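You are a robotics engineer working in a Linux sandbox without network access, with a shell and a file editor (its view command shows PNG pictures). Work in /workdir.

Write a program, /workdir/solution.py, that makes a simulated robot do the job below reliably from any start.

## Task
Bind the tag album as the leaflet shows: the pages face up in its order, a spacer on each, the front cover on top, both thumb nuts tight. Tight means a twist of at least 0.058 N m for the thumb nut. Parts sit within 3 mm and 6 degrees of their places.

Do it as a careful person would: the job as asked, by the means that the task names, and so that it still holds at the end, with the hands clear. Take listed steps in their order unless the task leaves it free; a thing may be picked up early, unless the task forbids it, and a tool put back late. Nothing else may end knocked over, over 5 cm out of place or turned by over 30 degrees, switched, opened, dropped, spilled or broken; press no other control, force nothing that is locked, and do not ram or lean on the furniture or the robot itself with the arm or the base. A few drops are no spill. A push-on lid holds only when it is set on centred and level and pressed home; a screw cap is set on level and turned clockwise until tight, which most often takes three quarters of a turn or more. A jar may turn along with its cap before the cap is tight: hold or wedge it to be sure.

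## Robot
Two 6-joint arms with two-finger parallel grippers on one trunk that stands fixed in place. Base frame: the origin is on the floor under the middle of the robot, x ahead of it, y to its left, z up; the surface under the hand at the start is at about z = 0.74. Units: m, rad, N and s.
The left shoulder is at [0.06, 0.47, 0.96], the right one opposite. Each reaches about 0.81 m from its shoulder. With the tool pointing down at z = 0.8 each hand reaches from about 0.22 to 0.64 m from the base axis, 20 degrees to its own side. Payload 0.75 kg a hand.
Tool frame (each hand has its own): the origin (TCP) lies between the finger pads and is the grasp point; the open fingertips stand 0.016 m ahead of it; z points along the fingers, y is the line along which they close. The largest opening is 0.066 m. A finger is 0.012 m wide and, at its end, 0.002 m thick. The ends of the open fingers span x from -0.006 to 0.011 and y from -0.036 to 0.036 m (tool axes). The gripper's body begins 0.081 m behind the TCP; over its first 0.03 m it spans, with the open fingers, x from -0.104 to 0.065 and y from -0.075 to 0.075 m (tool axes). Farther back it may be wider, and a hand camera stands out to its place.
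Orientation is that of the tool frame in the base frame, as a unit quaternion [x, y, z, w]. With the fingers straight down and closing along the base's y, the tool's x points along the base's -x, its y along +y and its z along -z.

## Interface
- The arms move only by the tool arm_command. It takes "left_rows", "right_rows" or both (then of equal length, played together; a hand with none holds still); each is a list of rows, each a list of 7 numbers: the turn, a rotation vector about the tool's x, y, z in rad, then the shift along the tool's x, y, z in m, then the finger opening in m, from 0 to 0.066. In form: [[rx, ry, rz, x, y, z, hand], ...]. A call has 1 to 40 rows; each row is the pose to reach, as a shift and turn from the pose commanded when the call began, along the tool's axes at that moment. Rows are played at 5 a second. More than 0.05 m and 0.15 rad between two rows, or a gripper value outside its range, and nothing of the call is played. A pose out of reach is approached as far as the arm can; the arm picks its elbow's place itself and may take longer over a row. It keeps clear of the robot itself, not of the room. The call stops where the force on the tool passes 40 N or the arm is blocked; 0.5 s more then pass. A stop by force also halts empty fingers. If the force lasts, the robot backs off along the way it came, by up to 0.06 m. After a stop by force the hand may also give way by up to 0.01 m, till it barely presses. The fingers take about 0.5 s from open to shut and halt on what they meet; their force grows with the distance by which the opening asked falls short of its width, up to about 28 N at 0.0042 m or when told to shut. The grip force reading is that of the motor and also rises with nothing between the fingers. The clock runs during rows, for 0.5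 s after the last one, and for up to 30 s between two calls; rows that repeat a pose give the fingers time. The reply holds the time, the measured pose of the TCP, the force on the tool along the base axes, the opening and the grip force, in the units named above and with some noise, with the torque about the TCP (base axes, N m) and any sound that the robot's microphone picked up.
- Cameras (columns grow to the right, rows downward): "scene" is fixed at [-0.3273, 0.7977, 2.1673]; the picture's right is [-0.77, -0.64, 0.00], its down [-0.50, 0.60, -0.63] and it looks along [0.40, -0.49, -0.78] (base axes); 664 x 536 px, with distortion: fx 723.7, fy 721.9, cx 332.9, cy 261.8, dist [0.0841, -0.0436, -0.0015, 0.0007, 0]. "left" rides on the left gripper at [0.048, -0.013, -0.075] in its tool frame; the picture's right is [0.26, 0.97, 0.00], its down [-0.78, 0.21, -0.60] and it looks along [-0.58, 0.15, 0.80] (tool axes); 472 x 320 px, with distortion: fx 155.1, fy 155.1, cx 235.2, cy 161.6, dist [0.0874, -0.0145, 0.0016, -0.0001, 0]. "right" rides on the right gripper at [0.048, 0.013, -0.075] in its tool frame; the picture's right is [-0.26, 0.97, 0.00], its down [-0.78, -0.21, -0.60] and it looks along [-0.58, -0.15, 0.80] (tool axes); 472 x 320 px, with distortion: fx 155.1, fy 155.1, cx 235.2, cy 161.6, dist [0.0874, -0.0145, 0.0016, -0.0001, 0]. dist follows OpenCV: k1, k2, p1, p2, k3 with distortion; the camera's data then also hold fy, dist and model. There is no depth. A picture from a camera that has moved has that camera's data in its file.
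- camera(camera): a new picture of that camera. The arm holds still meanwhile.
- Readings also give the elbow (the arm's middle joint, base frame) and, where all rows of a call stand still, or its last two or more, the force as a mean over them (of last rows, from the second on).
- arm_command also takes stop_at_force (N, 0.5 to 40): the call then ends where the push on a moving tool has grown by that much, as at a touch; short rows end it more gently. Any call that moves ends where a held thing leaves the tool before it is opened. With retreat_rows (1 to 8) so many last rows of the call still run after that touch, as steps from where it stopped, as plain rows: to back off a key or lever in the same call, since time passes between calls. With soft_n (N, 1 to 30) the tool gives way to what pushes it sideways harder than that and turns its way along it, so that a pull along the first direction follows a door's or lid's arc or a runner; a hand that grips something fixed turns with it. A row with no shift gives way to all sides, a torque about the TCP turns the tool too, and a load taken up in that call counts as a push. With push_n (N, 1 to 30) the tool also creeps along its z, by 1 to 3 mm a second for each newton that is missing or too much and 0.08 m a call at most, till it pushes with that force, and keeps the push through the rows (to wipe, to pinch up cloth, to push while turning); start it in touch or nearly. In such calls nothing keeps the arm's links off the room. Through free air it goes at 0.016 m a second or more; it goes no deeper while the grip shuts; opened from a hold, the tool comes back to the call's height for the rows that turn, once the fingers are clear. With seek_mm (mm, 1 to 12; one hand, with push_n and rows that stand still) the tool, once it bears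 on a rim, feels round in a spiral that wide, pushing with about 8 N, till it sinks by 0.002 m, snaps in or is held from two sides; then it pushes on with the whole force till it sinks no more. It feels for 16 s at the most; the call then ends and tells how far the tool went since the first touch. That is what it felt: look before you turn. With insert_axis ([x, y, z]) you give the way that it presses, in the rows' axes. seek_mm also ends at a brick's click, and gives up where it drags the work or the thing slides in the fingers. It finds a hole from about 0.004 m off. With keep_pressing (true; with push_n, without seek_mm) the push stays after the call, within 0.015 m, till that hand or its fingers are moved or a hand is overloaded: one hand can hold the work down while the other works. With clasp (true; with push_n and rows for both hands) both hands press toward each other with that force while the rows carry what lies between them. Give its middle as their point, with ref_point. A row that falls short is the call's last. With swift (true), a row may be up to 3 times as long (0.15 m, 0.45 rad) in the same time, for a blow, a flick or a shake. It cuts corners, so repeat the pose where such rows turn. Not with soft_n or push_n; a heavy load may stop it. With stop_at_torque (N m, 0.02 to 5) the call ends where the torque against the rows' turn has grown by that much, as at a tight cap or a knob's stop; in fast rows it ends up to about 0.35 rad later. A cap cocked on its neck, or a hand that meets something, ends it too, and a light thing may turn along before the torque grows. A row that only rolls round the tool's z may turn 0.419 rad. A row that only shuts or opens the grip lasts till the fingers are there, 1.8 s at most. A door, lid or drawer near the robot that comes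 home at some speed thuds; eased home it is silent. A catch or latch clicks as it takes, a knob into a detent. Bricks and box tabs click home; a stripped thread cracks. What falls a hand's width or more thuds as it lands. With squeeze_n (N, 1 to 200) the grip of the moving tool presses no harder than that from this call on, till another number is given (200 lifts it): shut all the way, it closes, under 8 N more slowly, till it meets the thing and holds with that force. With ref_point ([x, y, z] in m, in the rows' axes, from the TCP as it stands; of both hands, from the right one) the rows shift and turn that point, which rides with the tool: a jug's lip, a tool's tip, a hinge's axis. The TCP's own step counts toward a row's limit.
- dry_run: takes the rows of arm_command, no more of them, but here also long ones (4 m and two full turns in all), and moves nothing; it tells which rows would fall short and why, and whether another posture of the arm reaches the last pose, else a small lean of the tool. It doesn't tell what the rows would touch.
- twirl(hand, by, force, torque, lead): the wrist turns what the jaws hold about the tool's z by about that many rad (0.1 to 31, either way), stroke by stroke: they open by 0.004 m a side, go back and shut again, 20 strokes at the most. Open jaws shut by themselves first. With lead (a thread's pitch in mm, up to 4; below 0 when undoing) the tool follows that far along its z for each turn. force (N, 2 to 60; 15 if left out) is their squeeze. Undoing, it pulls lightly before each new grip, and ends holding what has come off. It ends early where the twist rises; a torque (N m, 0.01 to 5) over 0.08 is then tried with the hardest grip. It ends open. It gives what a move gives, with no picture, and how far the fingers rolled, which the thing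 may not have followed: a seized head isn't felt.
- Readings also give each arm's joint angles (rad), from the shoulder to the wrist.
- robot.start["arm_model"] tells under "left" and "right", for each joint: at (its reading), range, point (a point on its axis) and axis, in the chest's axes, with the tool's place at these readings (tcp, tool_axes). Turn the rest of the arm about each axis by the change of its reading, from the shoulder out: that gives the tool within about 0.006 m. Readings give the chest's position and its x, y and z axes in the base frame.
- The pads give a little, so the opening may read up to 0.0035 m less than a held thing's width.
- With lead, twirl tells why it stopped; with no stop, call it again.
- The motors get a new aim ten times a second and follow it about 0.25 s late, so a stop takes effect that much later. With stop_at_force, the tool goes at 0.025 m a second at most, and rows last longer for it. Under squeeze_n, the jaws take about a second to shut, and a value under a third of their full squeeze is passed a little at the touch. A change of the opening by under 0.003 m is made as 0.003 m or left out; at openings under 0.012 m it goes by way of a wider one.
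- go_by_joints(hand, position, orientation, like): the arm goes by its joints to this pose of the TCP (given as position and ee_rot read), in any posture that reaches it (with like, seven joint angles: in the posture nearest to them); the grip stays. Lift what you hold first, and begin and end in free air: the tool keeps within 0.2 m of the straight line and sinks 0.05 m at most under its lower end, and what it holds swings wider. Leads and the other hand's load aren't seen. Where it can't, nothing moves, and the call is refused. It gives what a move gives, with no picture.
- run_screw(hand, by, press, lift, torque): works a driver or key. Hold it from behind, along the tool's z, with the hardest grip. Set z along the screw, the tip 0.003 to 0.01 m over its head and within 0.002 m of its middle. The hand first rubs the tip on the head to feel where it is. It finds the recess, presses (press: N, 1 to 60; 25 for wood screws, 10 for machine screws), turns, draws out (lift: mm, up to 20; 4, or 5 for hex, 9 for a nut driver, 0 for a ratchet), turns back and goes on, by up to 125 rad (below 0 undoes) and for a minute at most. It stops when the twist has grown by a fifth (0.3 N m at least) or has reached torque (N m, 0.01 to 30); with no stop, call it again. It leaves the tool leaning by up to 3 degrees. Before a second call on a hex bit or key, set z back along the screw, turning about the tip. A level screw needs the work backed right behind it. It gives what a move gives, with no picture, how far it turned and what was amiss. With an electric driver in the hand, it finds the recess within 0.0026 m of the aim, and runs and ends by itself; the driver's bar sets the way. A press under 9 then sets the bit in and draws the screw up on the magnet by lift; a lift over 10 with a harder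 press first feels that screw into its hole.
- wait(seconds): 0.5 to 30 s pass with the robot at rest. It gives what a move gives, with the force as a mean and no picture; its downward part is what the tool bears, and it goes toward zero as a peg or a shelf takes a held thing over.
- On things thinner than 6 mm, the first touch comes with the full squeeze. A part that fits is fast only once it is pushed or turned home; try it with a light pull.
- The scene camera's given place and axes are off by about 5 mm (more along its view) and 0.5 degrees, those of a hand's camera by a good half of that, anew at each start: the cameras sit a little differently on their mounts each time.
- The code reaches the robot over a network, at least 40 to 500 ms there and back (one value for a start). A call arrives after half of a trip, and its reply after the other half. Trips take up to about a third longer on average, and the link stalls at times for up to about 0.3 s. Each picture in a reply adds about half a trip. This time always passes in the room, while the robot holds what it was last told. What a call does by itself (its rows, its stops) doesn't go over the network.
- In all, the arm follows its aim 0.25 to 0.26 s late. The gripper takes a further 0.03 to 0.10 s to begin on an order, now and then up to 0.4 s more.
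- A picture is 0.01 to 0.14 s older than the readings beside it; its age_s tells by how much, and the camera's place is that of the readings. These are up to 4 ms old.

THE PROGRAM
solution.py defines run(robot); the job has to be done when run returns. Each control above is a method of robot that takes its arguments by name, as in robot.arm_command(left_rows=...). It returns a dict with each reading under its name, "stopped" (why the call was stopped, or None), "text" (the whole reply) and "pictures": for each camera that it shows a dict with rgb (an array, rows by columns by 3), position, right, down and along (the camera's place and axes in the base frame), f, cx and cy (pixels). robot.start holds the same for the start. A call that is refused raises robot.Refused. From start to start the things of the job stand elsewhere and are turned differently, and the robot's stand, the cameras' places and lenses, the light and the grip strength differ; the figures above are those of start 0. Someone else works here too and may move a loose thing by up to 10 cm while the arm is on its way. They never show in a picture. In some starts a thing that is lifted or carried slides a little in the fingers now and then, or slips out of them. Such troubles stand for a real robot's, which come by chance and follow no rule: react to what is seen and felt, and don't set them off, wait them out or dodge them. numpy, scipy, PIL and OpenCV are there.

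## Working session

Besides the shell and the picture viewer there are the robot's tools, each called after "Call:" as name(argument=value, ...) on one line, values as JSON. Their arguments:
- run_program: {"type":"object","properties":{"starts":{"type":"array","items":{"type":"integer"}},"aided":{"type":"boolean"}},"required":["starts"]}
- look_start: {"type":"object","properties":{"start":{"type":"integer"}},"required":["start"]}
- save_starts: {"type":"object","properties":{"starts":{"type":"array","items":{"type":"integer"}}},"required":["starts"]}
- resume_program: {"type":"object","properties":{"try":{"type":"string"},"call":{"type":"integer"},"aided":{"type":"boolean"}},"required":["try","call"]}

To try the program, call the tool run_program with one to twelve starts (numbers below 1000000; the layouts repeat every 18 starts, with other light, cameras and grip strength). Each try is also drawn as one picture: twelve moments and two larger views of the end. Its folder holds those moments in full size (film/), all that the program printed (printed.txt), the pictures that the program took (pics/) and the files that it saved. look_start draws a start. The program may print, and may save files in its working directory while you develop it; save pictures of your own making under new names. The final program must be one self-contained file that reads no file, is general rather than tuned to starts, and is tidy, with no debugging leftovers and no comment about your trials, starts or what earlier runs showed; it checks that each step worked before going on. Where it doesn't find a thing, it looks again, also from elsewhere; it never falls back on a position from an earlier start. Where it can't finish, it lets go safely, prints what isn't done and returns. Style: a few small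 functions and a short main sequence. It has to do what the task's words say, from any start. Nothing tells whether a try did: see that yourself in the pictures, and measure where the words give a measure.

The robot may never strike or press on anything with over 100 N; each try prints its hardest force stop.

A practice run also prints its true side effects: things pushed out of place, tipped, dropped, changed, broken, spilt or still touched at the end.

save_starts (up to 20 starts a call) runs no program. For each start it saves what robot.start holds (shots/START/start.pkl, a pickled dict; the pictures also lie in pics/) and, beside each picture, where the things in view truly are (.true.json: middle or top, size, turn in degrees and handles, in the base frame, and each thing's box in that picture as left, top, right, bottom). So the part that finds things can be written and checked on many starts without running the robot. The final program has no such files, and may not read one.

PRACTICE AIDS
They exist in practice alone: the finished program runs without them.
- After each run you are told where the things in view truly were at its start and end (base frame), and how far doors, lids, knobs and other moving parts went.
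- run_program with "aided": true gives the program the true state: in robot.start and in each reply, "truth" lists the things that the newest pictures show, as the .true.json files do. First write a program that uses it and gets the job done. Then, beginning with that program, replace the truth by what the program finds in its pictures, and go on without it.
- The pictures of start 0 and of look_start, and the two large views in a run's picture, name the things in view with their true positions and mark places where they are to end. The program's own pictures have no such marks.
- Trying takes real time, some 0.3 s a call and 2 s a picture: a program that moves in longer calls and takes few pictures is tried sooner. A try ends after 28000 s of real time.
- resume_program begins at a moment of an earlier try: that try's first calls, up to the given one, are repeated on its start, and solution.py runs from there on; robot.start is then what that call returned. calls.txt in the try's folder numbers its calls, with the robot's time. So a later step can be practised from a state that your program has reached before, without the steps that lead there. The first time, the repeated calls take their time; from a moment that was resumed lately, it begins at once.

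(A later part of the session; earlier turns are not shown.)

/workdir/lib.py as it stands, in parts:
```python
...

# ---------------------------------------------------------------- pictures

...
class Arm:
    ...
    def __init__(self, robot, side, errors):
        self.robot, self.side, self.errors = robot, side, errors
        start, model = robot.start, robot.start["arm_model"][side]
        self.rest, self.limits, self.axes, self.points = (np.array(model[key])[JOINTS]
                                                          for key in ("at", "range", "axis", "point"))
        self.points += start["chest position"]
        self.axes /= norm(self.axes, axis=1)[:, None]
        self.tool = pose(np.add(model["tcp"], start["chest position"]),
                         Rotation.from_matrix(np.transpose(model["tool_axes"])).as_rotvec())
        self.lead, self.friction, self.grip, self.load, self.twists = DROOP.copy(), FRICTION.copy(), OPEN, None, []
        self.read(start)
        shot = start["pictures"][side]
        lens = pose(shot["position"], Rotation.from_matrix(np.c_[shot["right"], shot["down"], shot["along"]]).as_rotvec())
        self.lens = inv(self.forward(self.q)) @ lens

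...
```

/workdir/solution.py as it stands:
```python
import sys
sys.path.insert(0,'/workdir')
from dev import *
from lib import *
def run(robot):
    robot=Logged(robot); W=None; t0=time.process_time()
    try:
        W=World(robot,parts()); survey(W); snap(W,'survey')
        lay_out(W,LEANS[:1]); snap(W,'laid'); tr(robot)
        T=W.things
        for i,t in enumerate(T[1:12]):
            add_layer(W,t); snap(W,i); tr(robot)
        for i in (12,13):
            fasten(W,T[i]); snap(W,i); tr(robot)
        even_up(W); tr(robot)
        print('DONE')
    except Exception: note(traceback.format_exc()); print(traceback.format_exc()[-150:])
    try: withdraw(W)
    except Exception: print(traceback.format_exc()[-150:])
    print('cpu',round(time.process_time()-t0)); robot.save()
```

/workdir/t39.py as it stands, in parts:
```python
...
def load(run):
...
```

```bash
cd /workdir && sed -n 760,1005p final.py; echo ......; sed -n 1195,1260p final.py
```

```text
    return things + [Thing("front cover", FRONT, "teal")] + [Thing("thumb nut", NUT, "nut") for _ in range(2)]


# ---------------------------------------------------------------- taking and setting down

ASIDE = 0.018
AROUND = np.arange(12) * np.pi / 6


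def hold_at(x, z, yaw=0.0, lean=0.0, y=0.0, pad=0.003):
    """A tool pose in a part's frame, with the middle of the fingertips at (x, y, z)."""
    return flat(x, y, z, yaw) @ pose(turn=(0, lean, 0)) @ DOWN @ pose((-pad, 0, -0.0157 - 0.005 * abs(np.sin(lean))))


def grasps(world, thing, final):
    """Tool poses in the thing's frame with the widths they close on, best first. Final ones serve to thread it."""
    shape = thing.shape
    for lean in sorted(np.arange(-4, 5) * 0.15, key=lambda lean: abs(lean - 0.35 * (final and shape is SPACER))):
        if shape is BACK:
            low = max(0.027, world.stack[-1].height + 0.003)
            yield from ((hold_at(0, low, yaw, lean), 0.039) for yaw in (np.pi, 0) if len(world.bare) == 2)
            yield from ((hold_at(0, low, yaw, lean, y), 0.005) for yaw in AROUND for y in world.bare)
            yield from ((hold_at(0, low, yaw, lean), 0.052) for yaw in (np.pi, 0) if not world.bare)
        elif shape is NUT and not (final and lean):
            yield from ((hold_at(0, -0.0105, yaw, lean), 0.018) for yaw in AROUND)
        elif shape is SPACER:
            yield from ((hold_at(0, -0.0062, yaw, lean), 0.058) for yaw in (0, np.pi) if -0.2 - 0.3 * (not final) < lean < 0.5)
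            yield from ((hold_at(0, -0.0062, yaw, lean), 0.018) for yaw in (np.pi / 2, -np.pi / 2) if not final)
        elif shape is not NUT:
            yield hold_at(0.025, -0.0035 - shape.thick, 0, lean), 0.058
            yield from [] if final else [(hold_at(0.055, -0.0035 - shape.thick, np.pi, lean), 0.058)]


def aside(tool, distance=ASIDE):
    """Shifts a tool pose far enough for its camera to see what lay under the held thing."""
    return pose(-distance * np.r_[tool[:2, 0], 0] / norm(tool[:2, 0])) @ tool


def reaches(arm, tool, heights=(0, 0.06)):
    return all(arm.plan(up(height) @ tool, 0.2) is not None for height in heights)


def obstacles(world, thing):
    """The corners of all things but this one, the album taken as high as its posts."""
    bodies = [carry(other.pose, other.shape.body) for other in world.loose() if other is not thing]
    if thing is not world.album and world.album.pose is not None:
        bodies.append(carry(world.album.pose, BOOK))
    return bodies


def apart(points, bodies, gap):
    """Whether points stay that far from all bodies in plan, or that far above them."""
    return all((np.maximum((np.c_[points[:, :2], np.ones(len(points))] @ ConvexHull(body[:, :2]).equations.T).max(1),
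                           points[:, 2] - body[:, 2].max()) > gap).all() for body in bodies)


def room_for(tool, width, bodies):
    return apart(carry(tool, np.concatenate([PALM, *fingers(min(OPEN, width + 0.02))])), bodies, 0.003)


def holds(world, thing, start, final):
    """The hands, grasps and widths with which a thing can be taken up from a pose."""
    arms, bodies = sorted(world.arms, key=lambda arm: norm(arm.points[1] - start[:3, 3])), obstacles(world, thing)
    for grasp, width in grasps(world, thing, final):
        for arm in [world.worker] if final and thing.shape is NUT else arms:
            if reaches(arm, start @ grasp) and room_for(start @ grasp, width, bodies):
                yield arm, grasp, width


def way(world, thing, options, goal, final):
    """The first of these holds that brings a thing to a goal, with the turn by which it may end otherwise."""
    for arm, grasp, width in options:
        turns = [0, np.pi][:1 + (thing.shape is SPACER)]
        for turn in AROUND[:1 if final else None] - heading(grasp @ DOWN) if thing.shape is NUT else turns:
            end = goal @ flat(yaw=turn) @ grasp
            if reaches(arm, end) and (reaches(arm, aside(end)) if final else room_for(end, width, obstacles(world, thing))):
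                return arm, grasp, width, flat(yaw=turn)
    return None


def route(world, thing, goal, final):
    """A way to the goal, or else a way to a free spot on the table from which there is one, and that spot."""
    direct = way(world, thing, holds(world, thing, thing.pose, final), goal, final)
    if direct:
        return *direct, None
    options = list(holds(world, thing, thing.pose, False))
    yaws = [0] if thing.shape is NUT else AROUND + heading(thing.pose) % AROUND[1] - np.pi
    for spot in islice(spots(world, thing, yaws, (0.42, 0.1 * np.sign(thing.pose[1, 3]), 0)), 500 * bool(options)):
        first = way(world, thing, options, spot, False)
        if first and way(world, thing, holds(world, thing, spot, final), goal, final):
            return *first, spot
    raise Trouble(f"the {thing.name} lies out of reach")


def spots(world, thing, yaws, near):
    """Free places for a thing on the table between the boards, the nearest first."""
    bodies, corners = world.boards + obstacles(world, thing), thing.shape.body
    outline = np.linspace(corners, np.roll(corners, len(corners) // 2, 0), 5).reshape(-1, 3)
    grid = product(np.arange(0.22, 0.56, 0.01), np.arange(-0.2, 0.2, 0.01), yaws)
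    for x, y, yaw in sorted(grid, key=lambda place: norm(np.subtract(place, near) * (1, 1, 0.05))):
        spot = flat(x, y, TABLE + thing.shape.thick, yaw)
        own = carry(spot, outline)
        if own[:, 0].min() > world.edge and apart(own * (1, 1, 0), bodies, 0.036):
            yield spot


def look(world, arm, thing):
    view = world.view(arm)
    if thing is world.album:
        return world.see_album(arm, view)
    found = world.see(arm, view, thing)
    if found:
        see_others(world, arm, view, thing)
    return found


def in_hand(arm, view, thing):
    """Measures anew how a held thing lies in the fingers, and tells whether it is there."""
    small = thing.shape is NUT  # its size tells little of its distance, so it is taken to slide along the fingers only
    held = arm.mount() @ (arm.gripped if small else arm.load)
    slipped = lambda d: pose(TIPS) @ nudge(d) @ pose(-TIPS) @ held
    link = slope(lambda d: twist(inv(held) @ slipped(d)), 6)[1]
    doubt = link @ np.diag([0.0004 if small else 0.0008, 0.001, 0.003, 0.02, 0.02 if small else 0.1, 0.02]) ** 2 @ link.T
    slips = [(0, 0), (0.004, 0), (-0.004, 0)] + [(0, pitch) for pitch in (0.15, -0.15, 0.3, -0.3) if not small]
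    starts = (inv(arm.mount()) @ slipped(np.array([0, 0, z, 0, pitch, 0])) for z, pitch in slips)
    if not small:
        starts = (T @ shift for T in starts for shift in (flat(), match([(view, T)], thing.shape, thing.colour, 0.012, 0.06)[0]))
    found, support = view.best_fit(chain([arm.gripped], starts), thing.shape, thing.colour, doubt)
    if support > 0.55:
        arm.load = found
        view.screen(carry(found, thing.shape.body))
    return support > 0.55


def close_in(world, arm, thing, grasp, heights=(0.06, 0.03, 0.013), within=0.002):
    """Brings the open fingers to a grasp in steps, looking at each. Tells whether the thing is between them."""
    for height in heights:
        for _ in range(4):
            if arm.eased(up(height) @ thing.where() @ grasp) is None:
                return False
            arm.move(up(height) @ thing.where() @ grasp)
            if not look(world, arm, thing):
                return False
            if norm(arm.miss(thing.where(), inv(grasp))[:2]) < 0.002 + 0.1 * height:
                break
    arm.glide(thing.where(), inv(grasp), -0.6 * MM, within)
    return look(world, arm, thing) and norm(arm.miss(thing.where(), inv(grasp))[:3]) < 0.005


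def take(world, arm, thing, grasp, width):
    """Grips a thing and lifts it. Tells whether it is in the hand."""
    make_way(world, arm)
    arm.grip = min(OPEN, width + 0.02)
    if not close_in(world, arm, thing, grasp):
        return False
    arm.fingers_to(0.0, 12 if thing.shape in (PAGE, FRONT) else 25)
    arm.load = arm.gripped = arm.before() @ thing.pose
    arm.taken = thing, thing.pose
    if abs(arm.width - width) < 0.005:
        arm.move(up(0.055) @ arm.hand(), pace=0.01)
        if arm.holding() and in_hand(arm, world.view(arm), thing):
            world.place(thing, None)
            return True
        if arm.holding():
            arm.move(thing.pose @ grasp, pace=0.01)
    let_go(arm, width + 0.02)
    return False


def let_go(arm, opening=OPEN):
    arm.fingers_to(min(opening, OPEN))
    arm.load = None
    arm.move(up(0.06) @ arm.hand(), pace=0.01)


def set_down(world, arm, thing, spot):
    """Sets a held thing down. If it has left the hand on the way, it is to be sought anew."""
    rise(arm, 0.815)
    if arm.holding():
        arm.move(up(max(0.02, 0.81 - spot[2, 3])) @ spot @ inv(arm.held()))
    if arm.holding():
        in_hand(arm, world.view(arm), thing)
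        arm.move(up(0.012) @ spot @ inv(arm.held()))
        arm.glide(spot, arm.held(), 0)
    world.place(thing, spot if arm.holding() else None)
    let_go(arm, arm.width + 0.02)


def fetch(world, thing, goal, final):
    """Gets a thing into a hand that reaches the goal with it, if need be by way of a free spot on the table."""
    for _ in range(8):
        if thing.pose is None:
            find(world, thing)
        arm, grasp, width, turn, spot = route(world, thing, goal, final)
        if not take(world, arm, thing, grasp, width):
            find(world, thing)
        elif spot is None:
            return arm, turn
        else:
            set_down(world, arm, thing, spot @ turn)
    raise Trouble(f"the {thing.name} cannot be picked up")


# ---------------------------------------------------------------- binding

FENCE = hold_at(0.125, -0.003, -0.5, 0.42, -0.009)
STROKE = np.pi / 2
LEANS = (0, 0.15, 0.3)


def on_nut(y, turn):
    """Tool pose round a nut, turned from the middle of a stroke, where the fingers stand clear of the other post."""
    return hold_at(0, 0.043, turn - np.pi / 2, y=y, pad=MM)


def handy(world, T, lean):
    """Whether the helper has the album's free end and the worker its spine, both leaning by that much."""
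    jobs = [(world.helper, FENCE), (world.helper, hold_at(0, 0.003, 0, lean))]
    jobs += [(world.worker, hold_at(0.025 + ASIDE, 0.003, 0, -lean))]
    jobs += [(world.worker, tool) for y in (-0.02, 0.02) for tool in (hold_at(0, 0.04, 0, y=y), on_nut(y, 0))]
    return heading(T) > 0 and all(reaches(arm, T @ tool) for arm, tool in jobs)


def roomy(world, T):
    """Whether the fingers that will steady an album at this pose stand clear of the boards."""
    tips = np.concatenate([finger[:4] for finger in fingers(OPEN)])
    return apart(carry(T @ FENCE, tips) * (1, 1, 0), world.boards, 0.022)


def work_site(world):
    """The handy place that the album is most easily brought to."""
    for lean in LEANS:
        for spot in islice(spots(world, world.album, np.arange(0.7, 1.8, 0.2), (0.3, -0.02, 1.5)), 100):
            if roomy(world, spot) and all(handy(world, pose((0.005, y, 0)) @ spot, lean) for y in (-0.005, 0.005)):
                return spot
    raise Trouble("there is no room to work on the album")


def lay_out(world, leans=LEANS):
    """Brings the album to where both hands can work on it, unless they can with one of these leans."""
    album = world.album
    for _ in range(5):
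        if album.pose is None:
            find(world, album)
        if any(handy(world, album.pose, lean) for lean in leans):
            return
......
        rise(worker, 0.86)
        for shift in ((0.006, -0.012, 0.004), (0.02, 0, 0.02)):
            helper.move(pose(carry(flat(yaw=heading(album.pose)), np.array(shift))) @ helper.hand())
    park(helper)
    return angle


def fasten(world, nut):
    y = world.bare[0]
    for _ in range(6):
        if y in world.bare:
            put_on(world, nut, y, POST + 0.007)
            world.bare.remove(y)
        if tighten(world, y):
            return
    raise Trouble("a thumb nut is not tight")


def even_up(world):
    """Each nut presses the stack away from under the other, so they take turns till both are tight at once."""
    y, firm = -0.017, 0
    for _ in range(12):
        angle = tighten(world, y)
        if angle:
            y, firm = -y, firm + 1 if angle < STROKE / 2 else 0
        if firm == 2:
            return
    raise Trouble("the thumb nuts do not stay tight")


def withdraw(world):
    """Puts back whatever is still held and takes both hands clear."""
    for arm in world.arms:
        with suppress(Trouble, world.robot.Refused):
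            if arm.load is not None:
                set_down(world, arm, *arm.taken)
            arm.fingers_to(OPEN)
            park(arm)


def run(robot):
    world = World(robot, parts())
    try:
        survey(world)
        lay_out(world, LEANS[:1])
        for thing in world.things[1:]:
            (fasten if thing.shape is NUT else add_layer)(world, thing)
        even_up(world)
    except (Trouble, robot.Refused) as trouble:
        missing = [thing.name for thing in world.things if thing not in world.stack and thing.shape is not NUT]
        print(f"Stopped: {trouble}. Not done: {', '.join(missing + ['tightening the thumb nuts'])}.")
    withdraw(world)
```

```bash
cd /workdir && cp final.py solution.py && ls shots | tr '\n' ' ' && ls shots/0 shots/0/pics && python3 -c "
import json
d=json.load(open('shots/0/pics/000_scene.true.json'))
print(json.dumps(d)[:3000])
"
```

```text
0 1 10 1000 101 11 12 123456 13 14 15 16 17 18 19 2 222 23 3 345 4 40 5 5003 6 7 77 77777 8 9 shots/0:
pics
start.pkl

shots/0/pics:
000_left.json
000_left.png
000_left.true.json
000_right.json
000_right.png
000_right.true.json
000_scene.json
000_scene.png
000_scene.true.json
{"time_s": 0.0, "things": [{"name": "back cover", "centre": [0.538, 0.015, 0.767], "size": [0.135, 0.058, 0.054], "yaw": -88.0, "tilt": 0, "foot_top_z": [0.74, 0.794], "box": [241, 254, 273, 285]}, {"name": "album page", "centre": [0.561, 0.307, 0.76], "size": [0.135, 0.058, 0.007], "yaw": -87.0, "tilt": 0, "foot_top_z": [0.756, 0.763], "box": [144, 303, 200, 355]}, {"name": "spine spacer", "centre": [0.369, 0.165, 0.758], "size": [0.018, 0.058, 0.005], "yaw": -87.0, "tilt": 0, "foot_top_z": [0.756, 0.761]}, {"name": "album page", "centre": [0.375, -0.33, 0.76], "size": [0.135, 0.058, 0.007], "yaw": -90.0, "tilt":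 0, "foot_top_z": [0.756, 0.763], "box": [376, 193, 422, 231]}, {"name": "spine spacer", "centre": [0.469, 0.171, 0.758], "size": [0.018, 0.058, 0.005], "yaw": -87.0, "tilt": 0, "foot_top_z": [0.756, 0.761], "box": [232, 302, 247, 318]}, {"name": "album page", "centre": [0.362, 0.295, 0.76], "size": [0.135, 0.058, 0.007], "yaw": -87.0, "tilt": 0, "foot_top_z": [0.756, 0.763], "box": [209, 350, 259, 401]}, {"name": "spine spacer", "centre": [0.569, 0.177, 0.758], "size": [0.018, 0.058, 0.005], "yaw": -87.0, "tilt": 0, "foot_top_z": [0.756, 0.761], "box": [200, 283, 223, 300]}, {"name": "album page", "centre": [0.475, -0.33, 0.76], "size": [0.135, 0.058, 0.007], "yaw": -90.0, "tilt": 0, "foot_top_z": [0.756, 0.763], "box": [347, 179, 392, 213]}, {"name": "spine spacer", "centre": [0.375, -0.2, 0.758], "size": [0.018, 0.058, 0.005], "yaw": -90.0, "tilt": 0, "foot_top_z": [0.756, 0.761], "box": [359, 232, 381, 247]}, {"name": "album page", "centre": [0.462, 0.301, 0.76], "size": [0.135, 0.058, 0.007], "yaw": -87.0, "tilt": 0, "foot_top_z": [0.756, 0.763], "box": [176, 325, 235, 378]}, {"name": "spine spacer", "centre": [0.475, -0.2, 0.758], "size": [0.018, 0.058, 0.005], "yaw": -90.0, "tilt": 0, "foot_top_z": [0.756, 0.761], "box": [330, 214, 351, 228]}, {"name": "front cover", "centre": [0.575, -0.33, 0.757], "size": [0.135, 0.058, 0.003], "yaw": -90.0, "tilt": 0, "foot_top_z": [0.756, 0.759], "box": [318, 160, 359, 196]}, {"name": "thumb nut", "centre": [0.55, -0.205, 0.755], "size": [0.018, 0.018, 0.014], "yaw": 90.0, "tilt": 0, "foot_top_z": [0.748, 0.761], "box": [316, 204, 323, 211]}, {"name": "thumb nut", "centre": [0.602, -0.205, 0.755], "size": [0.018, 0.018, 0.014], "yaw": 90.0, "tilt": 0, "foot_top_z": [0.748, 0.761]}, {"name": "page board", "centre": [0.464, 0.266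, 0.748], "size": [0.24, 0.3, 0.016], "yaw": -87.0, "tilt": 0, "foot_top_z": [0.74, 0.756], "box": [132, 279, 263, 416]}, {"name": "cover board", "centre": [0.475, -0.295, 0.748], "size": [0.24, 0.3, 0.016], "yaw": -90.0, "tilt": 0, "foot_top_z": [0.74, 0.756], "box": [310, 156, 434, 259]}]}
```

```bash
cd /workdir && python3 - <<'E'
import pickle, numpy as np, cv2, os
names=sorted(os.listdir('shots'),key=int)
tiles=[]
for n in names:
    s=pickle.load(open(f'shots/{n}/start.pkl','rb'))
    p=s['pictures']['scene']
    rgb=np.asarray(p['rgb'])
    xs=np.linspace(0.95,0.55,200); ys=np.linspace(0.35,-0.35,350)
    Y,X=np.meshgrid(ys,xs)
    P=np.stack([X,Y,0*X+0.74],-1)-np.array(p['position'])
    u=P@np.array(p['right']);v=P@np.array(p['down']);w=P@np.array(p['along'])
    t=cv2.remap(rgb,(p['f']*u/w+p['cx']).astype('f'),(p['f']*v/w+p['cy']).astype('f'),cv2.INTER_CUBIC)
    t=np.ascontiguousarray(t); cv2.putText(t,n,(3,15),0,0.5,(255,0,0),1)
    tiles.append(t)
while len(tiles)%5: tiles.append(tiles[0]*0)
im=np.vstack([np.hstack(tiles[i:i+5]) for i in range(0,len(tiles),5)])
cv2.imwrite('v/leaf_all.png',im[...,::-1])
print(im.shape)
E
```

```text
(1200, 1750, 3)
```

View /workdir/v/leaf_all.png

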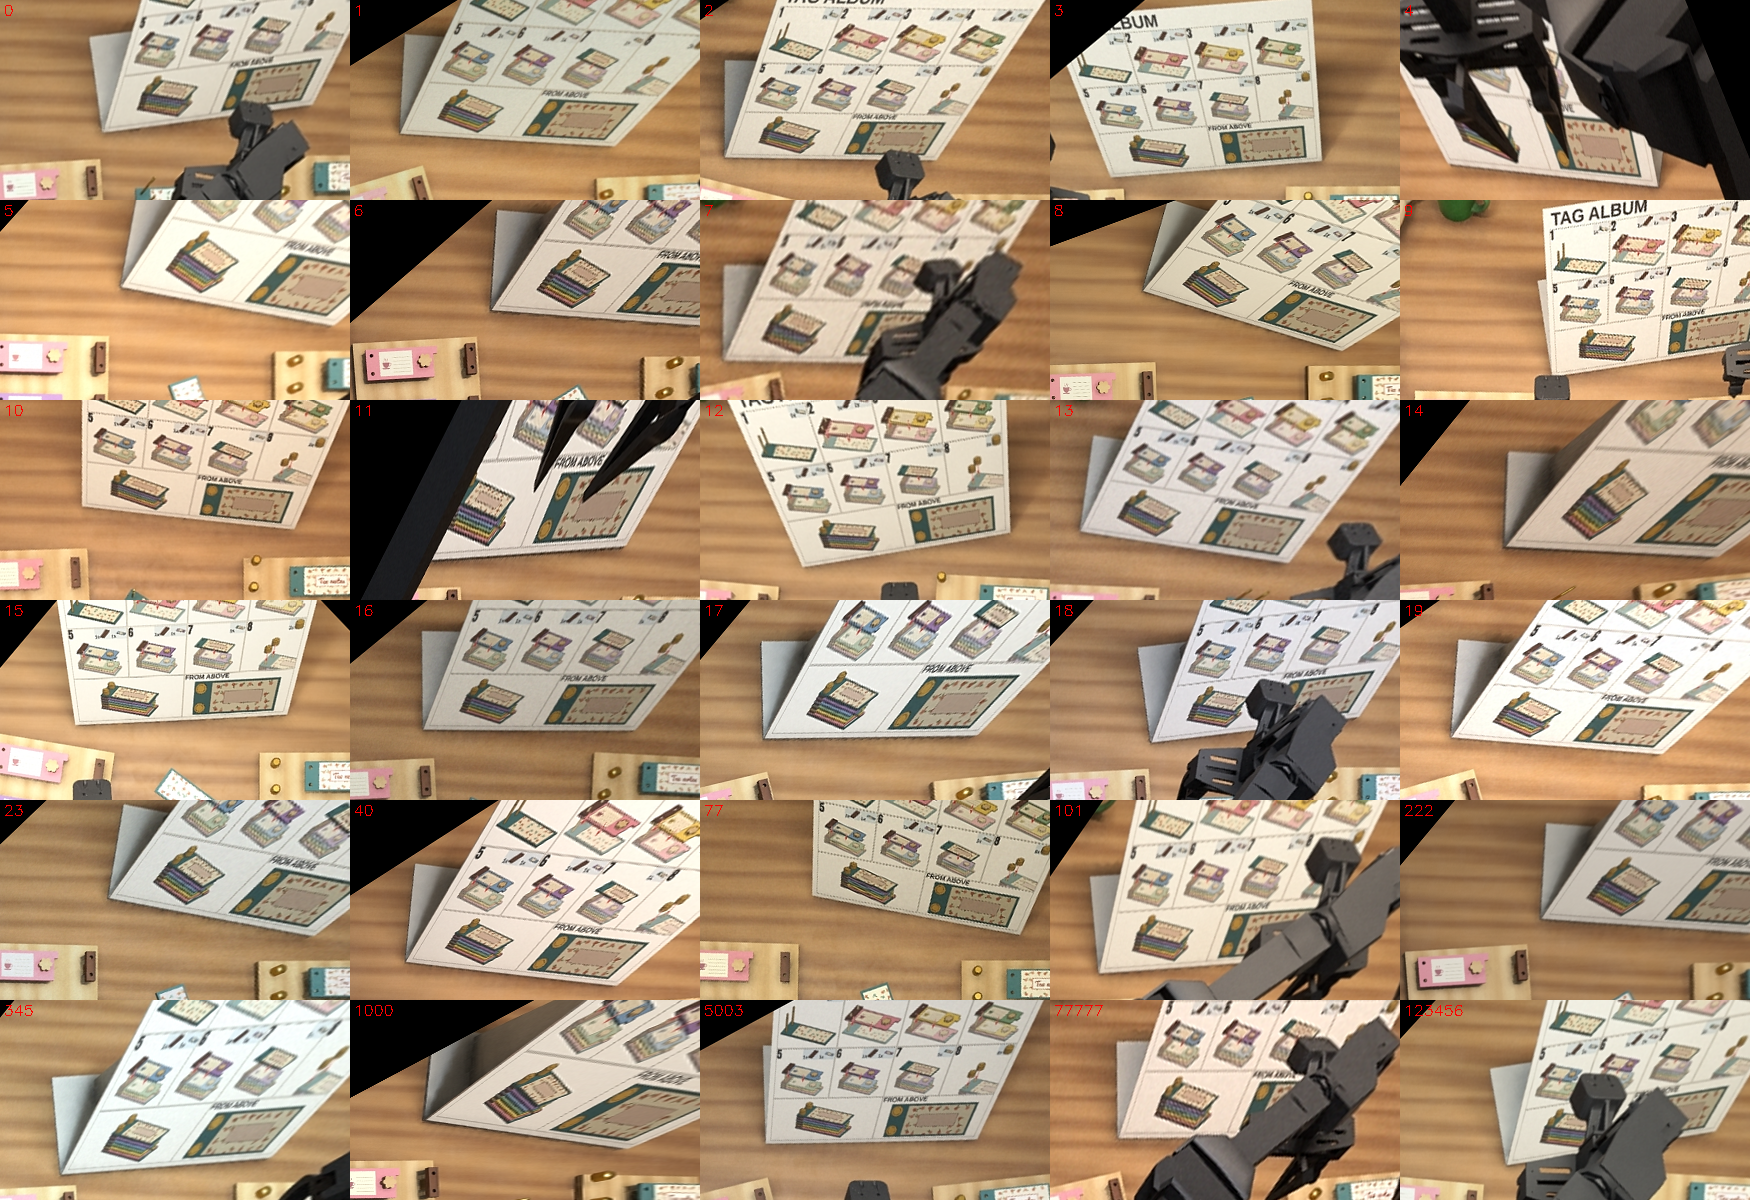

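Call:
run_program(starts=[600,601,602,603,604,605,606,607,608,609], aided=false)

```text
start 600: the program ran to its end; ended at 2316 s after 1674 calls; force stops 1, the hardest at 40 N; side effects: none; picture: runs/058_start600/film.png
truly, at the start (base frame, m): back cover middle [0.512, -0.055, 0.767], turned -58.0 degrees; album page middle [0.6, 0.259, 0.76], turned -86.0 degrees; spine spacer middle [0.409, 0.116, 0.758], turned -86.0 degrees; album page middle [0.375, -0.377, 0.76], turned -89.0 degrees; spine spacer middle [0.509, 0.123, 0.758], turned -86.0 degrees; album page middle [0.4, 0.245, 0.76], turned -86.0 degrees; spine spacer middle [0.608, 0.129, 0.758], turned -86.0 degrees; album page middle [0.475, -0.376, 0.76], turned -89.0 degrees; spine spacer middle [0.373, -0.247, 0.758], turned -89.0 degrees; album page middle [0.5, 0.252, 0.76], turned -86.0 degrees; spine spacer middle [0.473, -0.246, 0.758], turned -89.0 degrees; front cover middle [0.575, -0.375, 0.757], turned -89.0 degrees; thumb nut middle [0.548, -0.251, 0.755], turned 91.0 degrees; thumb nut middle [0.607, -0.27, 0.755], turned -147.0 degrees; cover board middle [0.474, -0.341, 0.748], turned -89.0 degrees; page board middle [0.502, 0.217, 0.748], turned -86.0 degrees
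truly, at the end (base frame, m): back cover middle [0.379, 0.024, 0.767], turned 74.0 degrees; album page middle [0.38, 0.023, 0.746], turned 74.0 degrees; album page middle [0.379, 0.024, 0.754], turned 75.0 degrees; album page middle [0.378, 0.024, 0.761], turned 76.0 degrees; spine spacer middle [0.363, -0.032, 0.777], turned 75.0 degrees; album page middle [0.379, 0.023, 0.769], turned 75.0 degrees; spine spacer middle [0.364, -0.032, 0.77], turned 75.0 degrees; album page middle [0.378, 0.023, 0.776], turned 75.0 degrees; spine spacer middle [0.364, -0.031, 0.748], turned 75.0 degrees; front cover middle [0.379, 0.023, 0.781], turned 74.0 degrees; thumb nut middle [0.38, -0.036, 0.79], turned 21.0 degrees; thumb nut middle [0.348, -0.027, 0.79], turned 24.0 degrees; cover board middle [0.474, -0.341, 0.748], turned -89.0 degrees; page board middle [0.523, 0.229, 0.748], turned -83.0 degrees; tea towel middle [0.676, 0.467, 0.761], its own corners [[0.557, 0.538, 0.747], [0.557, 0.382, 0.759], [0.793, 0.396, 0.747], [0.793, 0.537, 0.747]], 32% lying open; linen tray middle [0.675, 0.465, 0.76], turned -90.0 degrees

start 601: the program ran to its end; ended at 2556 s after 1665 calls; force stops 0; side effects: none; picture: runs/058_start601/film.png
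truly, at the start (base frame, m): back cover middle [0.452, 0.043, 0.767], turned -121.0 degrees; album page middle [0.531, 0.348, 0.76], turned -78.0 degrees; spine spacer middle [0.361, 0.18, 0.758], turned -78.0 degrees; album page middle [0.326, -0.269, 0.76], turned -93.0 degrees; spine spacer middle [0.459, 0.2, 0.758], turned -78.0 degrees; album page middle [0.335, 0.307, 0.76], turned -78.0 degrees; spine spacer middle [0.557, 0.22, 0.758], turned -78.0 degrees; album page middle [0.426, -0.274, 0.76], turned -93.0 degrees; spine spacer middle [0.332, -0.139, 0.758], turned -93.0 degrees; album page middle [0.433, 0.327, 0.76], turned -78.0 degrees; spine spacer middle [0.432, -0.144, 0.758], turned -93.0 degrees; front cover middle [0.526, -0.278, 0.757], turned -93.0 degrees; thumb nut middle [0.521, -0.151, 0.755], turned 151.0 degrees; thumb nut middle [0.558, -0.155, 0.755], turned 87.0 degrees; cover board middle [0.427, -0.239, 0.748], turned -93.0 degrees; page board middle [0.44, 0.293, 0.748], turned -78.0 degrees
truly, at the end (base frame, m): back cover middle [0.316, 0.044, 0.767], turned 67.0 degrees; album page middle [0.316, 0.045, 0.746], turned 67.0 degrees; spine spacer middle [0.292, -0.007, 0.748], turned -113.0 degrees; album page middle [0.315, 0.045, 0.754], turned 67.0 degrees; album page middle [0.314, 0.045, 0.761], turned 67.0 degrees; spine spacer middle [0.293, -0.007, 0.77], turned -113.0 degrees; album page middle [0.315, 0.045, 0.769], turned 67.0 degrees; spine spacer middle [0.293, -0.007, 0.778], turned -113.0 degrees; album page middle [0.315, 0.045, 0.776], turned 67.0 degrees; spine spacer middle [0.293, -0.007, 0.763], turned 67.0 degrees; front cover middle [0.315, 0.045, 0.781], turned 67.0 degrees; thumb nut middle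 [0.277, -0.001, 0.79], turned 41.0 degrees; thumb nut middle [0.309, -0.015, 0.79], turned 82.0 degrees; page board middle [0.44, 0.293, 0.748], turned -78.0 degrees; cover board middle [0.427, -0.239, 0.748], turned -93.0 degrees; tea towel middle [0.626, 0.567, 0.761], its own corners [[0.507, 0.638, 0.747], [0.507, 0.482, 0.759], [0.743, 0.496, 0.747], [0.743, 0.637, 0.747]], 32% lying open

start 602: the program ran to its end; ended at 2224 s after 1588 calls; force stops 0; side effects: none; picture: runs/058_start602/film.png
truly, at the start (base frame, m): back cover middle [0.519, -0.009, 0.767], turned -76.0 degrees; album page middle [0.577, 0.288, 0.76], turned -88.0 degrees; spine spacer middle [0.382, 0.151, 0.758], turned -88.0 degrees; album page middle [0.375, -0.33, 0.76], turned -90.0 degrees; spine spacer middle [0.482, 0.154, 0.758], turned -88.0 degrees; album page middle [0.378, 0.281, 0.76], turned -88.0 degrees; spine spacer middle [0.582, 0.158, 0.758], turned -88.0 degrees; album page middle [0.475, -0.33, 0.76], turned -90.0 degrees; spine spacer middle [0.375, -0.2, 0.758], turned -90.0 degrees; album page middle [0.478, 0.284, 0.76], turned -88.0 degrees; spine spacer middle [0.475, -0.2, 0.758], turned -90.0 degrees; front cover middle [0.575, -0.33, 0.757], turned -90.0 degrees; thumb nut middle [0.55, -0.205, 0.755], turned 90.0 degrees; thumb nut middle [0.602, -0.205, 0.755], turned 90.0 degrees; cover board middle [0.475, -0.295, 0.748], turned -90.0 degrees; page board middle [0.479, 0.249, 0.748], turned -88.0 degrees
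truly, at the end (base frame, m): back cover middle [0.371, 0.025, 0.767], turned 67.0 degrees; album page middle [0.371, 0.025, 0.746], turned 67.0 degrees; album page middle [0.369, 0.025, 0.754], turned 68.0 degrees; spine spacer middle [0.348, -0.027, 0.748], turned -113.0 degrees; album page middle [0.368, 0.026, 0.761], turned 68.0 degrees; album page middle [0.37, 0.026, 0.769], turned 67.0 degrees; album page middle [0.371, 0.025, 0.776], turned 67.0 degrees; spine spacer middle [0.348, -0.027, 0.755], turned 68.0 degrees; front cover middle [0.371, 0.025, 0.781], turned 66.0 degrees; thumb nut middle [0.333, -0.02, 0.79], turned -76.0 degrees; thumb nut middle [0.364, -0.034, 0.79], turned 89.0 degrees; cover board middle [0.475, -0.295, 0.748], turned -90.0 degrees; page board middle [0.479, 0.25, 0.748], turned -88.0 degrees; tea towel middle [0.676, 0.517, 0.761], its own corners [[0.557, 0.588, 0.747], [0.557, 0.432, 0.759], [0.793, 0.446, 0.747], [0.793, 0.587, 0.747]], 32% lying open; linen tray middle [0.675, 0.515, 0.76], turned -90.0 degrees

start 603: the program ran to its end; ended at 2191 s after 1514 calls; force stops 0; side effects: none; picture: runs/058_start603/film.png
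truly, at the start (base frame, m): back cover middle [0.423, -0.061, 0.767], turned -99.0 degrees; album page middle [0.507, 0.239, 0.76], turned -91.0 degrees; spine spacer middle [0.304, 0.113, 0.758], turned -91.0 degrees; album page middle [0.3, -0.385, 0.76], turned -87.0 degrees; spine spacer middle [0.404, 0.111, 0.758], turned -91.0 degrees; album page middle [0.307, 0.243, 0.76], turned -91.0 degrees; spine spacer middle [0.504, 0.109, 0.758], turned -91.0 degrees; album page middle [0.4, -0.38, 0.76], turned -87.0 degrees; spine spacer middle [0.293, -0.256, 0.758], turned -87.0 degrees; album page middle [0.407, 0.241, 0.76], turned -91.0 degrees; spine spacer middle [0.393, -0.25, 0.758], turned -87.0 degrees; front cover middle [0.499, -0.375, 0.757], turned -87.0 degrees; thumb nut middle [0.468, -0.251, 0.755], turned 93.0 degrees; thumb nut middle [0.52, -0.249, 0.755], turned 93.0 degrees; page board middle [0.406, 0.206, 0.748], turned -91.0 degrees; cover board middle [0.398, -0.345, 0.748], turned -87.0 degrees
truly, at the end (base frame, m): back cover middle [0.283, 0.002, 0.767], turned 88.0 degrees; album page middle [0.282, 0.001, 0.746], turned 88.0 degrees; album page middle [0.281, 0.002, 0.754], turned 90.0 degrees; album page middle [0.281, 0.002, 0.761], turned 90.0 degrees; album page middle [0.28, 0.002, 0.769], turned 90.0 degrees; album page middle [0.283, 0.002, 0.776], turned 88.0 degrees; front cover middle [0.281, 0.002, 0.782], turned 89.0 degrees; thumb nut middle [0.264, -0.054, 0.79], turned 147.0 degrees; thumb nut middle [0.298, -0.056, 0.79], turned 88.0 degrees; cover board middle [0.398, -0.345, 0.748], turned -87.0 degrees; page board middle [0.407, 0.209, 0.748], turned -92.0 degrees; tea towel middle [0.576, 0.467,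 0.761], its own corners [[0.457, 0.538, 0.747], [0.457, 0.382, 0.759], [0.693, 0.396, 0.747], [0.693, 0.537, 0.747]], 32% lying open; linen tray middle [0.575, 0.465, 0.76], turned -90.0 degrees; leaflet middle [0.712, -0.142, 0.873], turned -82.0 degrees

start 604: the program ran to its end; ended at 246 s after 91 calls; force stops 0; side effects: none; picture: runs/058_start604/film.png
truly, at the start (base frame, m): back cover middle [0.507, 0.055, 0.767], turned -123.0 degrees; album page middle [0.592, 0.336, 0.76], turned -88.0 degrees; spine spacer middle [0.397, 0.199, 0.758], turned -88.0 degrees; album page middle [0.375, -0.28, 0.76], turned -90.0 degrees; spine spacer middle [0.496, 0.203, 0.758], turned -88.0 degrees; album page middle [0.392, 0.329, 0.76], turned -88.0 degrees; spine spacer middle [0.596, 0.206, 0.758], turned -88.0 degrees; album page middle [0.475, -0.28, 0.76], turned -90.0 degrees; spine spacer middle [0.375, -0.15, 0.758], turned -90.0 degrees; album page middle [0.492, 0.332, 0.76], turned -88.0 degrees; spine spacer middle [0.475, -0.15, 0.758], turned -90.0 degrees; front cover middle [0.575, -0.28, 0.757], turned -90.0 degrees; thumb nut middle [0.566, -0.143, 0.755], turned 25.0 degrees; thumb nut middle [0.618, -0.148, 0.755], turned -80.0 degrees; page board middle [0.493, 0.297, 0.748], turned -88.0 degrees; cover board middle [0.475, -0.245, 0.748], turned -90.0 degrees
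truly, at the end (base frame, m): back cover middle [0.365, 0.036, 0.767], turned 85.0 degrees; album page middle [0.592, 0.336, 0.76], turned -88.0 degrees; spine spacer middle [0.397, 0.199, 0.758], turned -88.0 degrees; album page middle [0.375, -0.28, 0.76], turned -90.0 degrees; spine spacer middle [0.496, 0.203, 0.758], turned -88.0 degrees; album page middle [0.392, 0.329, 0.76], turned -88.0 degrees; spine spacer middle [0.596, 0.206, 0.758], turned -88.0 degrees; album page middle [0.475, -0.28, 0.76], turned -90.0 degrees; spine spacer middle [0.375, -0.15, 0.758], turned -90.0 degrees; album page middle [0.492, 0.332, 0.76], turned -88.0 degrees; spine spacer middle [0.475, -0.15, 0.758], turned -90.0 degrees; front cover middle [0.575, -0.28, 0.757], turned -90.0 degrees; thumb nut middle [0.566, -0.143, 0.755], turned 25.0 degrees; thumb nut middle [0.618, -0.148, 0.755], turned -80.0 degrees; page board middle [0.493, 0.297, 0.748], turned -88.0 degrees; cover board middle [0.475, -0.245, 0.748], turned -90.0 degrees
Stopped: the pink page is nowhere to be seen. Not done: pink page, spacer, yellow page, spacer, green page, spacer, blue page, spacer, purple page, spacer, front cover, tightening the thumb nuts.

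start 605: the program ran to its end; ended at 2277 s after 1508 calls; force stops 0; side effects: none; picture: runs/058_start605/film.png
truly, at the start (base frame, m): back cover middle [0.383, 0.011, 0.767], turned -100.0 degrees; album page middle [0.491, 0.297, 0.76], turned -87.0 degrees; spine spacer middle [0.297, 0.158, 0.758], turned -87.0 degrees; album page middle [0.28, -0.321, 0.76], turned -90.0 degrees; spine spacer middle [0.397, 0.162, 0.758], turned -87.0 degrees; album page middle [0.291, 0.287, 0.76], turned -87.0 degrees; spine spacer middle [0.497, 0.167, 0.758], turned -87.0 degrees; album page middle [0.38, -0.322, 0.76], turned -90.0 degrees; spine spacer middle [0.281, -0.191, 0.758], turned -90.0 degrees; album page middle [0.391, 0.292, 0.76], turned -87.0 degrees; spine spacer middle [0.381, -0.192, 0.758], turned -90.0 degrees; front cover middle [0.48, -0.322, 0.757], turned -90.0 degrees; thumb nut middle [0.456, -0.197, 0.755], turned 90.0 degrees; thumb nut middle [0.511, -0.188, 0.755], turned -141.0 degrees; cover board middle [0.381, -0.287, 0.748], turned -90.0 degrees; page board middle [0.392, 0.257, 0.748], turned -87.0 degrees
truly, at the end (base frame, m): album page middle [0.307, 0.033, 0.746], turned 69.0 degrees; spine spacer middle [0.286, -0.02, 0.748], turned -111.0 degrees; album page middle [0.305, 0.034, 0.754], turned 71.0 degrees; album page middle [0.305, 0.034, 0.761], turned 70.0 degrees; spine spacer middle [0.287, -0.02, 0.77], turned -111.0 degrees; album page middle [0.305, 0.034, 0.769], turned 71.0 degrees; spine spacer middle [0.286, -0.02, 0.777], turned -112.0 degrees; album page middle [0.307, 0.033, 0.776], turned 69.0 degrees; spine spacer middle [0.286, -0.02, 0.755], turned 71.0 degrees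; front cover middle [0.306, 0.033, 0.781], turned 69.0 degrees; thumb nut middle [0.302, -0.026, 0.79], turned 100.0 degrees; thumb nut middle [0.271, -0.014, 0.79], turned 26.0 degrees; cover board middle [0.381, -0.287, 0.748], turned -90.0 degrees; page board middle [0.392, 0.257, 0.748], turned -87.0 degrees; tea towel middle [0.576, 0.517, 0.761], its own corners [[0.457, 0.588, 0.747], [0.457, 0.432, 0.759], [0.693, 0.446, 0.747], [0.693, 0.587, 0.747]], 32% lying open; linen tray middle [0.575, 0.515, 0.76], turned -90.0 degrees

start 606: the program ran to its end; ended at 702 s after 325 calls; force stops 0; side effects: none; picture: runs/058_start606/film.png
truly, at the start (base frame, m): back cover middle [0.403, 0.025, 0.767], turned -22.0 degrees; album page middle [0.541, 0.34, 0.76], turned -95.0 degrees; spine spacer middle [0.331, 0.228, 0.758], turned -95.0 degrees; album page middle [0.344, -0.274, 0.76], turned -94.0 degrees; spine spacer middle [0.431, 0.219, 0.758], turned -95.0 degrees; album page middle [0.342, 0.357, 0.76], turned -95.0 degrees; spine spacer middle [0.53, 0.211, 0.758], turned -95.0 degrees; album page middle [0.443, -0.28, 0.76], turned -94.0 degrees; spine spacer middle [0.352, -0.144, 0.758], turned -94.0 degrees; album page middle [0.442, 0.349, 0.76], turned -95.0 degrees; spine spacer middle [0.451, -0.15, 0.758], turned -94.0 degrees; front cover middle [0.543, -0.286, 0.757], turned -94.0 degrees; thumb nut middle [0.526, -0.16, 0.755], turned 86.0 degrees; thumb nut middle [0.593, -0.144, 0.755], turned -90.0 degrees; cover board middle [0.445, -0.245, 0.748], turned -94.0 degrees; page board middle [0.439, 0.314, 0.748], turned -95.0 degrees
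truly, at the end (base frame, m): back cover middle [0.322, 0.031, 0.767], turned 83.0 degrees; album page middle [0.322, 0.032, 0.747], turned 83.0 degrees; spine spacer middle [0.331, 0.228, 0.758], turned -95.0 degrees; album page middle [0.368, 0.01, 0.749], turned -87.0 degrees; spine spacer middle [0.315, -0.025, 0.748], turned -97.0 degrees; album page middle [0.342, 0.357, 0.76], turned -95.0 degrees; spine spacer middle [0.53, 0.211, 0.758], turned -95.0 degrees; album page middle [0.443, -0.281, 0.76], turned -93.0 degrees; spine spacer middle [0.347, -0.147, 0.758], turned -94.0 degrees; album page middle [0.442, 0.349, 0.76], turned -95.0 degrees; spine spacer middle [0.45, -0.152, 0.758], turned -93.0 degrees; front cover middle [0.543, -0.287, 0.757], turned -93.0 degrees; thumb nut middle [0.525, -0.161, 0.755], turned 87.0 degrees; thumb nut middle [0.591, -0.144, 0.755], turned -89.0 degrees; page board middle [0.439, 0.314, 0.748], turned -95.0 degrees; cover board middle [0.445, -0.246, 0.748], turned -93.0 degrees
Stopped: the yellow page lies out of reach. Not done: yellow page, spacer, green page, spacer, blue page, spacer, purple page, spacer, front cover, tightening the thumb nuts.

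start 607: the program ran to its end; ended at 2076 s after 1503 calls; force stops 0; side effects: none; picture: runs/058_start607/film.png
truly, at the start (base frame, m): back cover middle [0.488, -0.025, 0.767], turned 173.0 degrees; album page middle [0.526, 0.291, 0.76], turned -91.0 degrees; spine spacer middle [0.323, 0.166, 0.758], turned -91.0 degrees; album page middle [0.325, -0.33, 0.76], turned -90.0 degrees; spine spacer middle [0.423, 0.163, 0.758], turned -91.0 degrees; album page middle [0.326, 0.296, 0.76], turned -91.0 degrees; spine spacer middle [0.523, 0.161, 0.758], turned -91.0 degrees; album page middle [0.425, -0.33, 0.76], turned -90.0 degrees; spine spacer middle [0.325, -0.2, 0.758], turned -90.0 degrees; album page middle [0.426, 0.293, 0.76], turned -91.0 degrees; spine spacer middle [0.425, -0.2, 0.758], turned -90.0 degrees; front cover middle [0.525, -0.33, 0.757], turned -90.0 degrees; thumb nut middle [0.516, -0.191, 0.755], turned 89.0 degrees; thumb nut middle [0.552, -0.205, 0.755], turned 90.0 degrees; cover board middle [0.425, -0.295, 0.748], turned -90.0 degrees; page board middle [0.425, 0.258, 0.748], turned -91.0 degrees
truly, at the end (base frame, m): back cover middle [0.304, 0.033, 0.767], turned 75.0 degrees; album page middle [0.303, 0.033, 0.746], turned 75.0 degrees; album page middle [0.302, 0.034, 0.754], turned 76.0 degrees; album page middle [0.302, 0.034, 0.761], turned 77.0 degrees; album page middle [0.302, 0.033, 0.769], turned 76.0 degrees; album page middle [0.301, 0.034, 0.776], turned 77.0 degrees; front cover middle [0.302, 0.034, 0.781], turned 76.0 degrees; thumb nut middle [0.272, -0.017, 0.79], turned -34.0 degrees; thumb nut middle [0.305, -0.026, 0.79], turned 99.0 degrees; cover board middle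 [0.425, -0.295, 0.748], turned -90.0 degrees; page board middle [0.425, 0.258, 0.748], turned -91.0 degrees; tea towel middle [0.626, 0.517, 0.761], its own corners [[0.507, 0.588, 0.747], [0.507, 0.432, 0.759], [0.743, 0.446, 0.747], [0.743, 0.587, 0.747]], 32% lying open; linen tray middle [0.625, 0.515, 0.76], turned -90.0 degrees

start 608: the program ran to its end; ended at 3136 s after 1645 calls; force stops 1, the hardest at 40 N; side effects: none; picture: runs/058_start608/film.png
truly, at the start (base frame, m): back cover middle [0.486, 0.064, 0.767], turned -108.0 degrees; album page middle [0.528, 0.343, 0.76], turned -87.0 degrees; spine spacer middle [0.336, 0.202, 0.758], turned -87.0 degrees; album page middle [0.345, -0.283, 0.76], turned -84.0 degrees; spine spacer middle [0.436, 0.208, 0.758], turned -87.0 degrees; album page middle [0.329, 0.332, 0.76], turned -87.0 degrees; spine spacer middle [0.536, 0.214, 0.758], turned -87.0 degrees; album page middle [0.445, -0.273, 0.76], turned -84.0 degrees; spine spacer middle [0.332, -0.154, 0.758], turned -84.0 degrees; album page middle [0.429, 0.338, 0.76], turned -87.0 degrees; spine spacer middle [0.431, -0.143, 0.758], turned -84.0 degrees; front cover middle [0.544, -0.262, 0.757], turned -84.0 degrees; thumb nut middle [0.527, -0.15, 0.755], turned -73.0 degrees; thumb nut middle [0.558, -0.135, 0.755], turned 96.0 degrees; cover board middle [0.441, -0.238, 0.748], turned -84.0 degrees; page board middle [0.431, 0.303, 0.748], turned -87.0 degrees
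truly, at the end (base frame, m): album page middle [0.313, 0.04, 0.746], turned 74.0 degrees; album page middle [0.312, 0.042, 0.754], turned 73.0 degrees; album page middle [0.312, 0.042, 0.761], turned 74.0 degrees; spine spacer middle [0.296, -0.012, 0.777], turned -106.0 degrees; album page middle [0.312, 0.041, 0.769], turned 73.0 degrees; spine spacer middle [0.296, -0.013, 0.77], turned 74.0 degrees; album page middle [0.312, 0.042, 0.776], turned 74.0 degrees; front cover middle [0.312, 0.042, 0.781], turned 73.0 degrees; thumb nut middle [0.313, -0.018, 0.79], turned 158.0 degrees; thumb nut middle [0.28, -0.009, 0.79], turned 64.0 degrees; page board middle [0.431, 0.303, 0.748], turned -87.0 degrees; cover board middle [0.441, -0.238, 0.748], turned -84.0 degrees; tea towel middle [0.626, 0.567, 0.761], its own corners [[0.507, 0.638, 0.747], [0.507, 0.482, 0.759], [0.743, 0.496, 0.747], [0.743, 0.637, 0.747]], 32% lying open; linen tray middle [0.625, 0.565, 0.76], turned -90.0 degrees

start 609: the program ran to its end; ended at 2382 s after 1644 calls; force stops 0; side effects: none; picture: runs/058_start609/film.png
truly, at the start (base frame, m): back cover middle [0.533, -0.037, 0.767], turned 54.0 degrees; album page middle [0.598, 0.273, 0.76], turned -99.0 degrees; spine spacer middle [0.38, 0.175, 0.758], turned -99.0 degrees; album page middle [0.375, -0.33, 0.76], turned -90.0 degrees; spine spacer middle [0.479, 0.16, 0.758], turned -99.0 degrees; album page middle [0.4, 0.303, 0.76], turned -99.0 degrees; spine spacer middle [0.578, 0.144, 0.758], turned -99.0 degrees; album page middle [0.475, -0.33, 0.76], turned -90.0 degrees; spine spacer middle [0.375, -0.2, 0.758], turned -90.0 degrees; album page middle [0.499, 0.288, 0.76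], turned -99.0 degrees; spine spacer middle [0.475, -0.2, 0.758], turned -90.0 degrees; front cover middle [0.575, -0.33, 0.757], turned -90.0 degrees; thumb nut middle [0.55, -0.205, 0.755], turned 90.0 degrees; thumb nut middle [0.602, -0.205, 0.755], turned 90.0 degrees; cover board middle [0.475, -0.295, 0.748], turned -90.0 degrees; page board middle [0.493, 0.254, 0.748], turned -99.0 degrees
truly, at the end (base frame, m): back cover middle [0.368, 0.059, 0.767], turned 68.0 degrees; album page middle [0.367, 0.059, 0.746], turned 68.0 degrees; album page middle [0.367, 0.059, 0.754], turned 69.0 degrees; album page middle [0.366, 0.059, 0.761], turned 68.0 degrees; spine spacer middle [0.345, 0.007, 0.778], turned 68.0 degrees; album page middle [0.367, 0.059, 0.769], turned 68.0 degrees; spine spacer middle [0.346, 0.006, 0.77], turned 68.0 degrees; album page middle [0.367, 0.059, 0.776], turned 68.0 degrees; spine spacer middle [0.345, 0.006, 0.755], turned 68.0 degrees; front cover middle [0.366, 0.06, 0.781], turned 68.0 degrees; thumb nut middle [0.33, 0.013, 0.79], turned 74.0 degrees; thumb nut middle [0.362, 0.0, 0.79], turned 17.0 degrees; cover board middle [0.475, -0.295, 0.748], turned -90.0 degrees; page board middle [0.494, 0.255, 0.748], turned -99.0 degrees; tea towel middle [0.676, 0.517, 0.761], its own corners [[0.557, 0.588, 0.747], [0.557, 0.432, 0.759], [0.793, 0.446, 0.747], [0.793, 0.587, 0.747]], 32% lying open; linen tray middle [0.675, 0.515, 0.76], turned -90.0 degrees
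```

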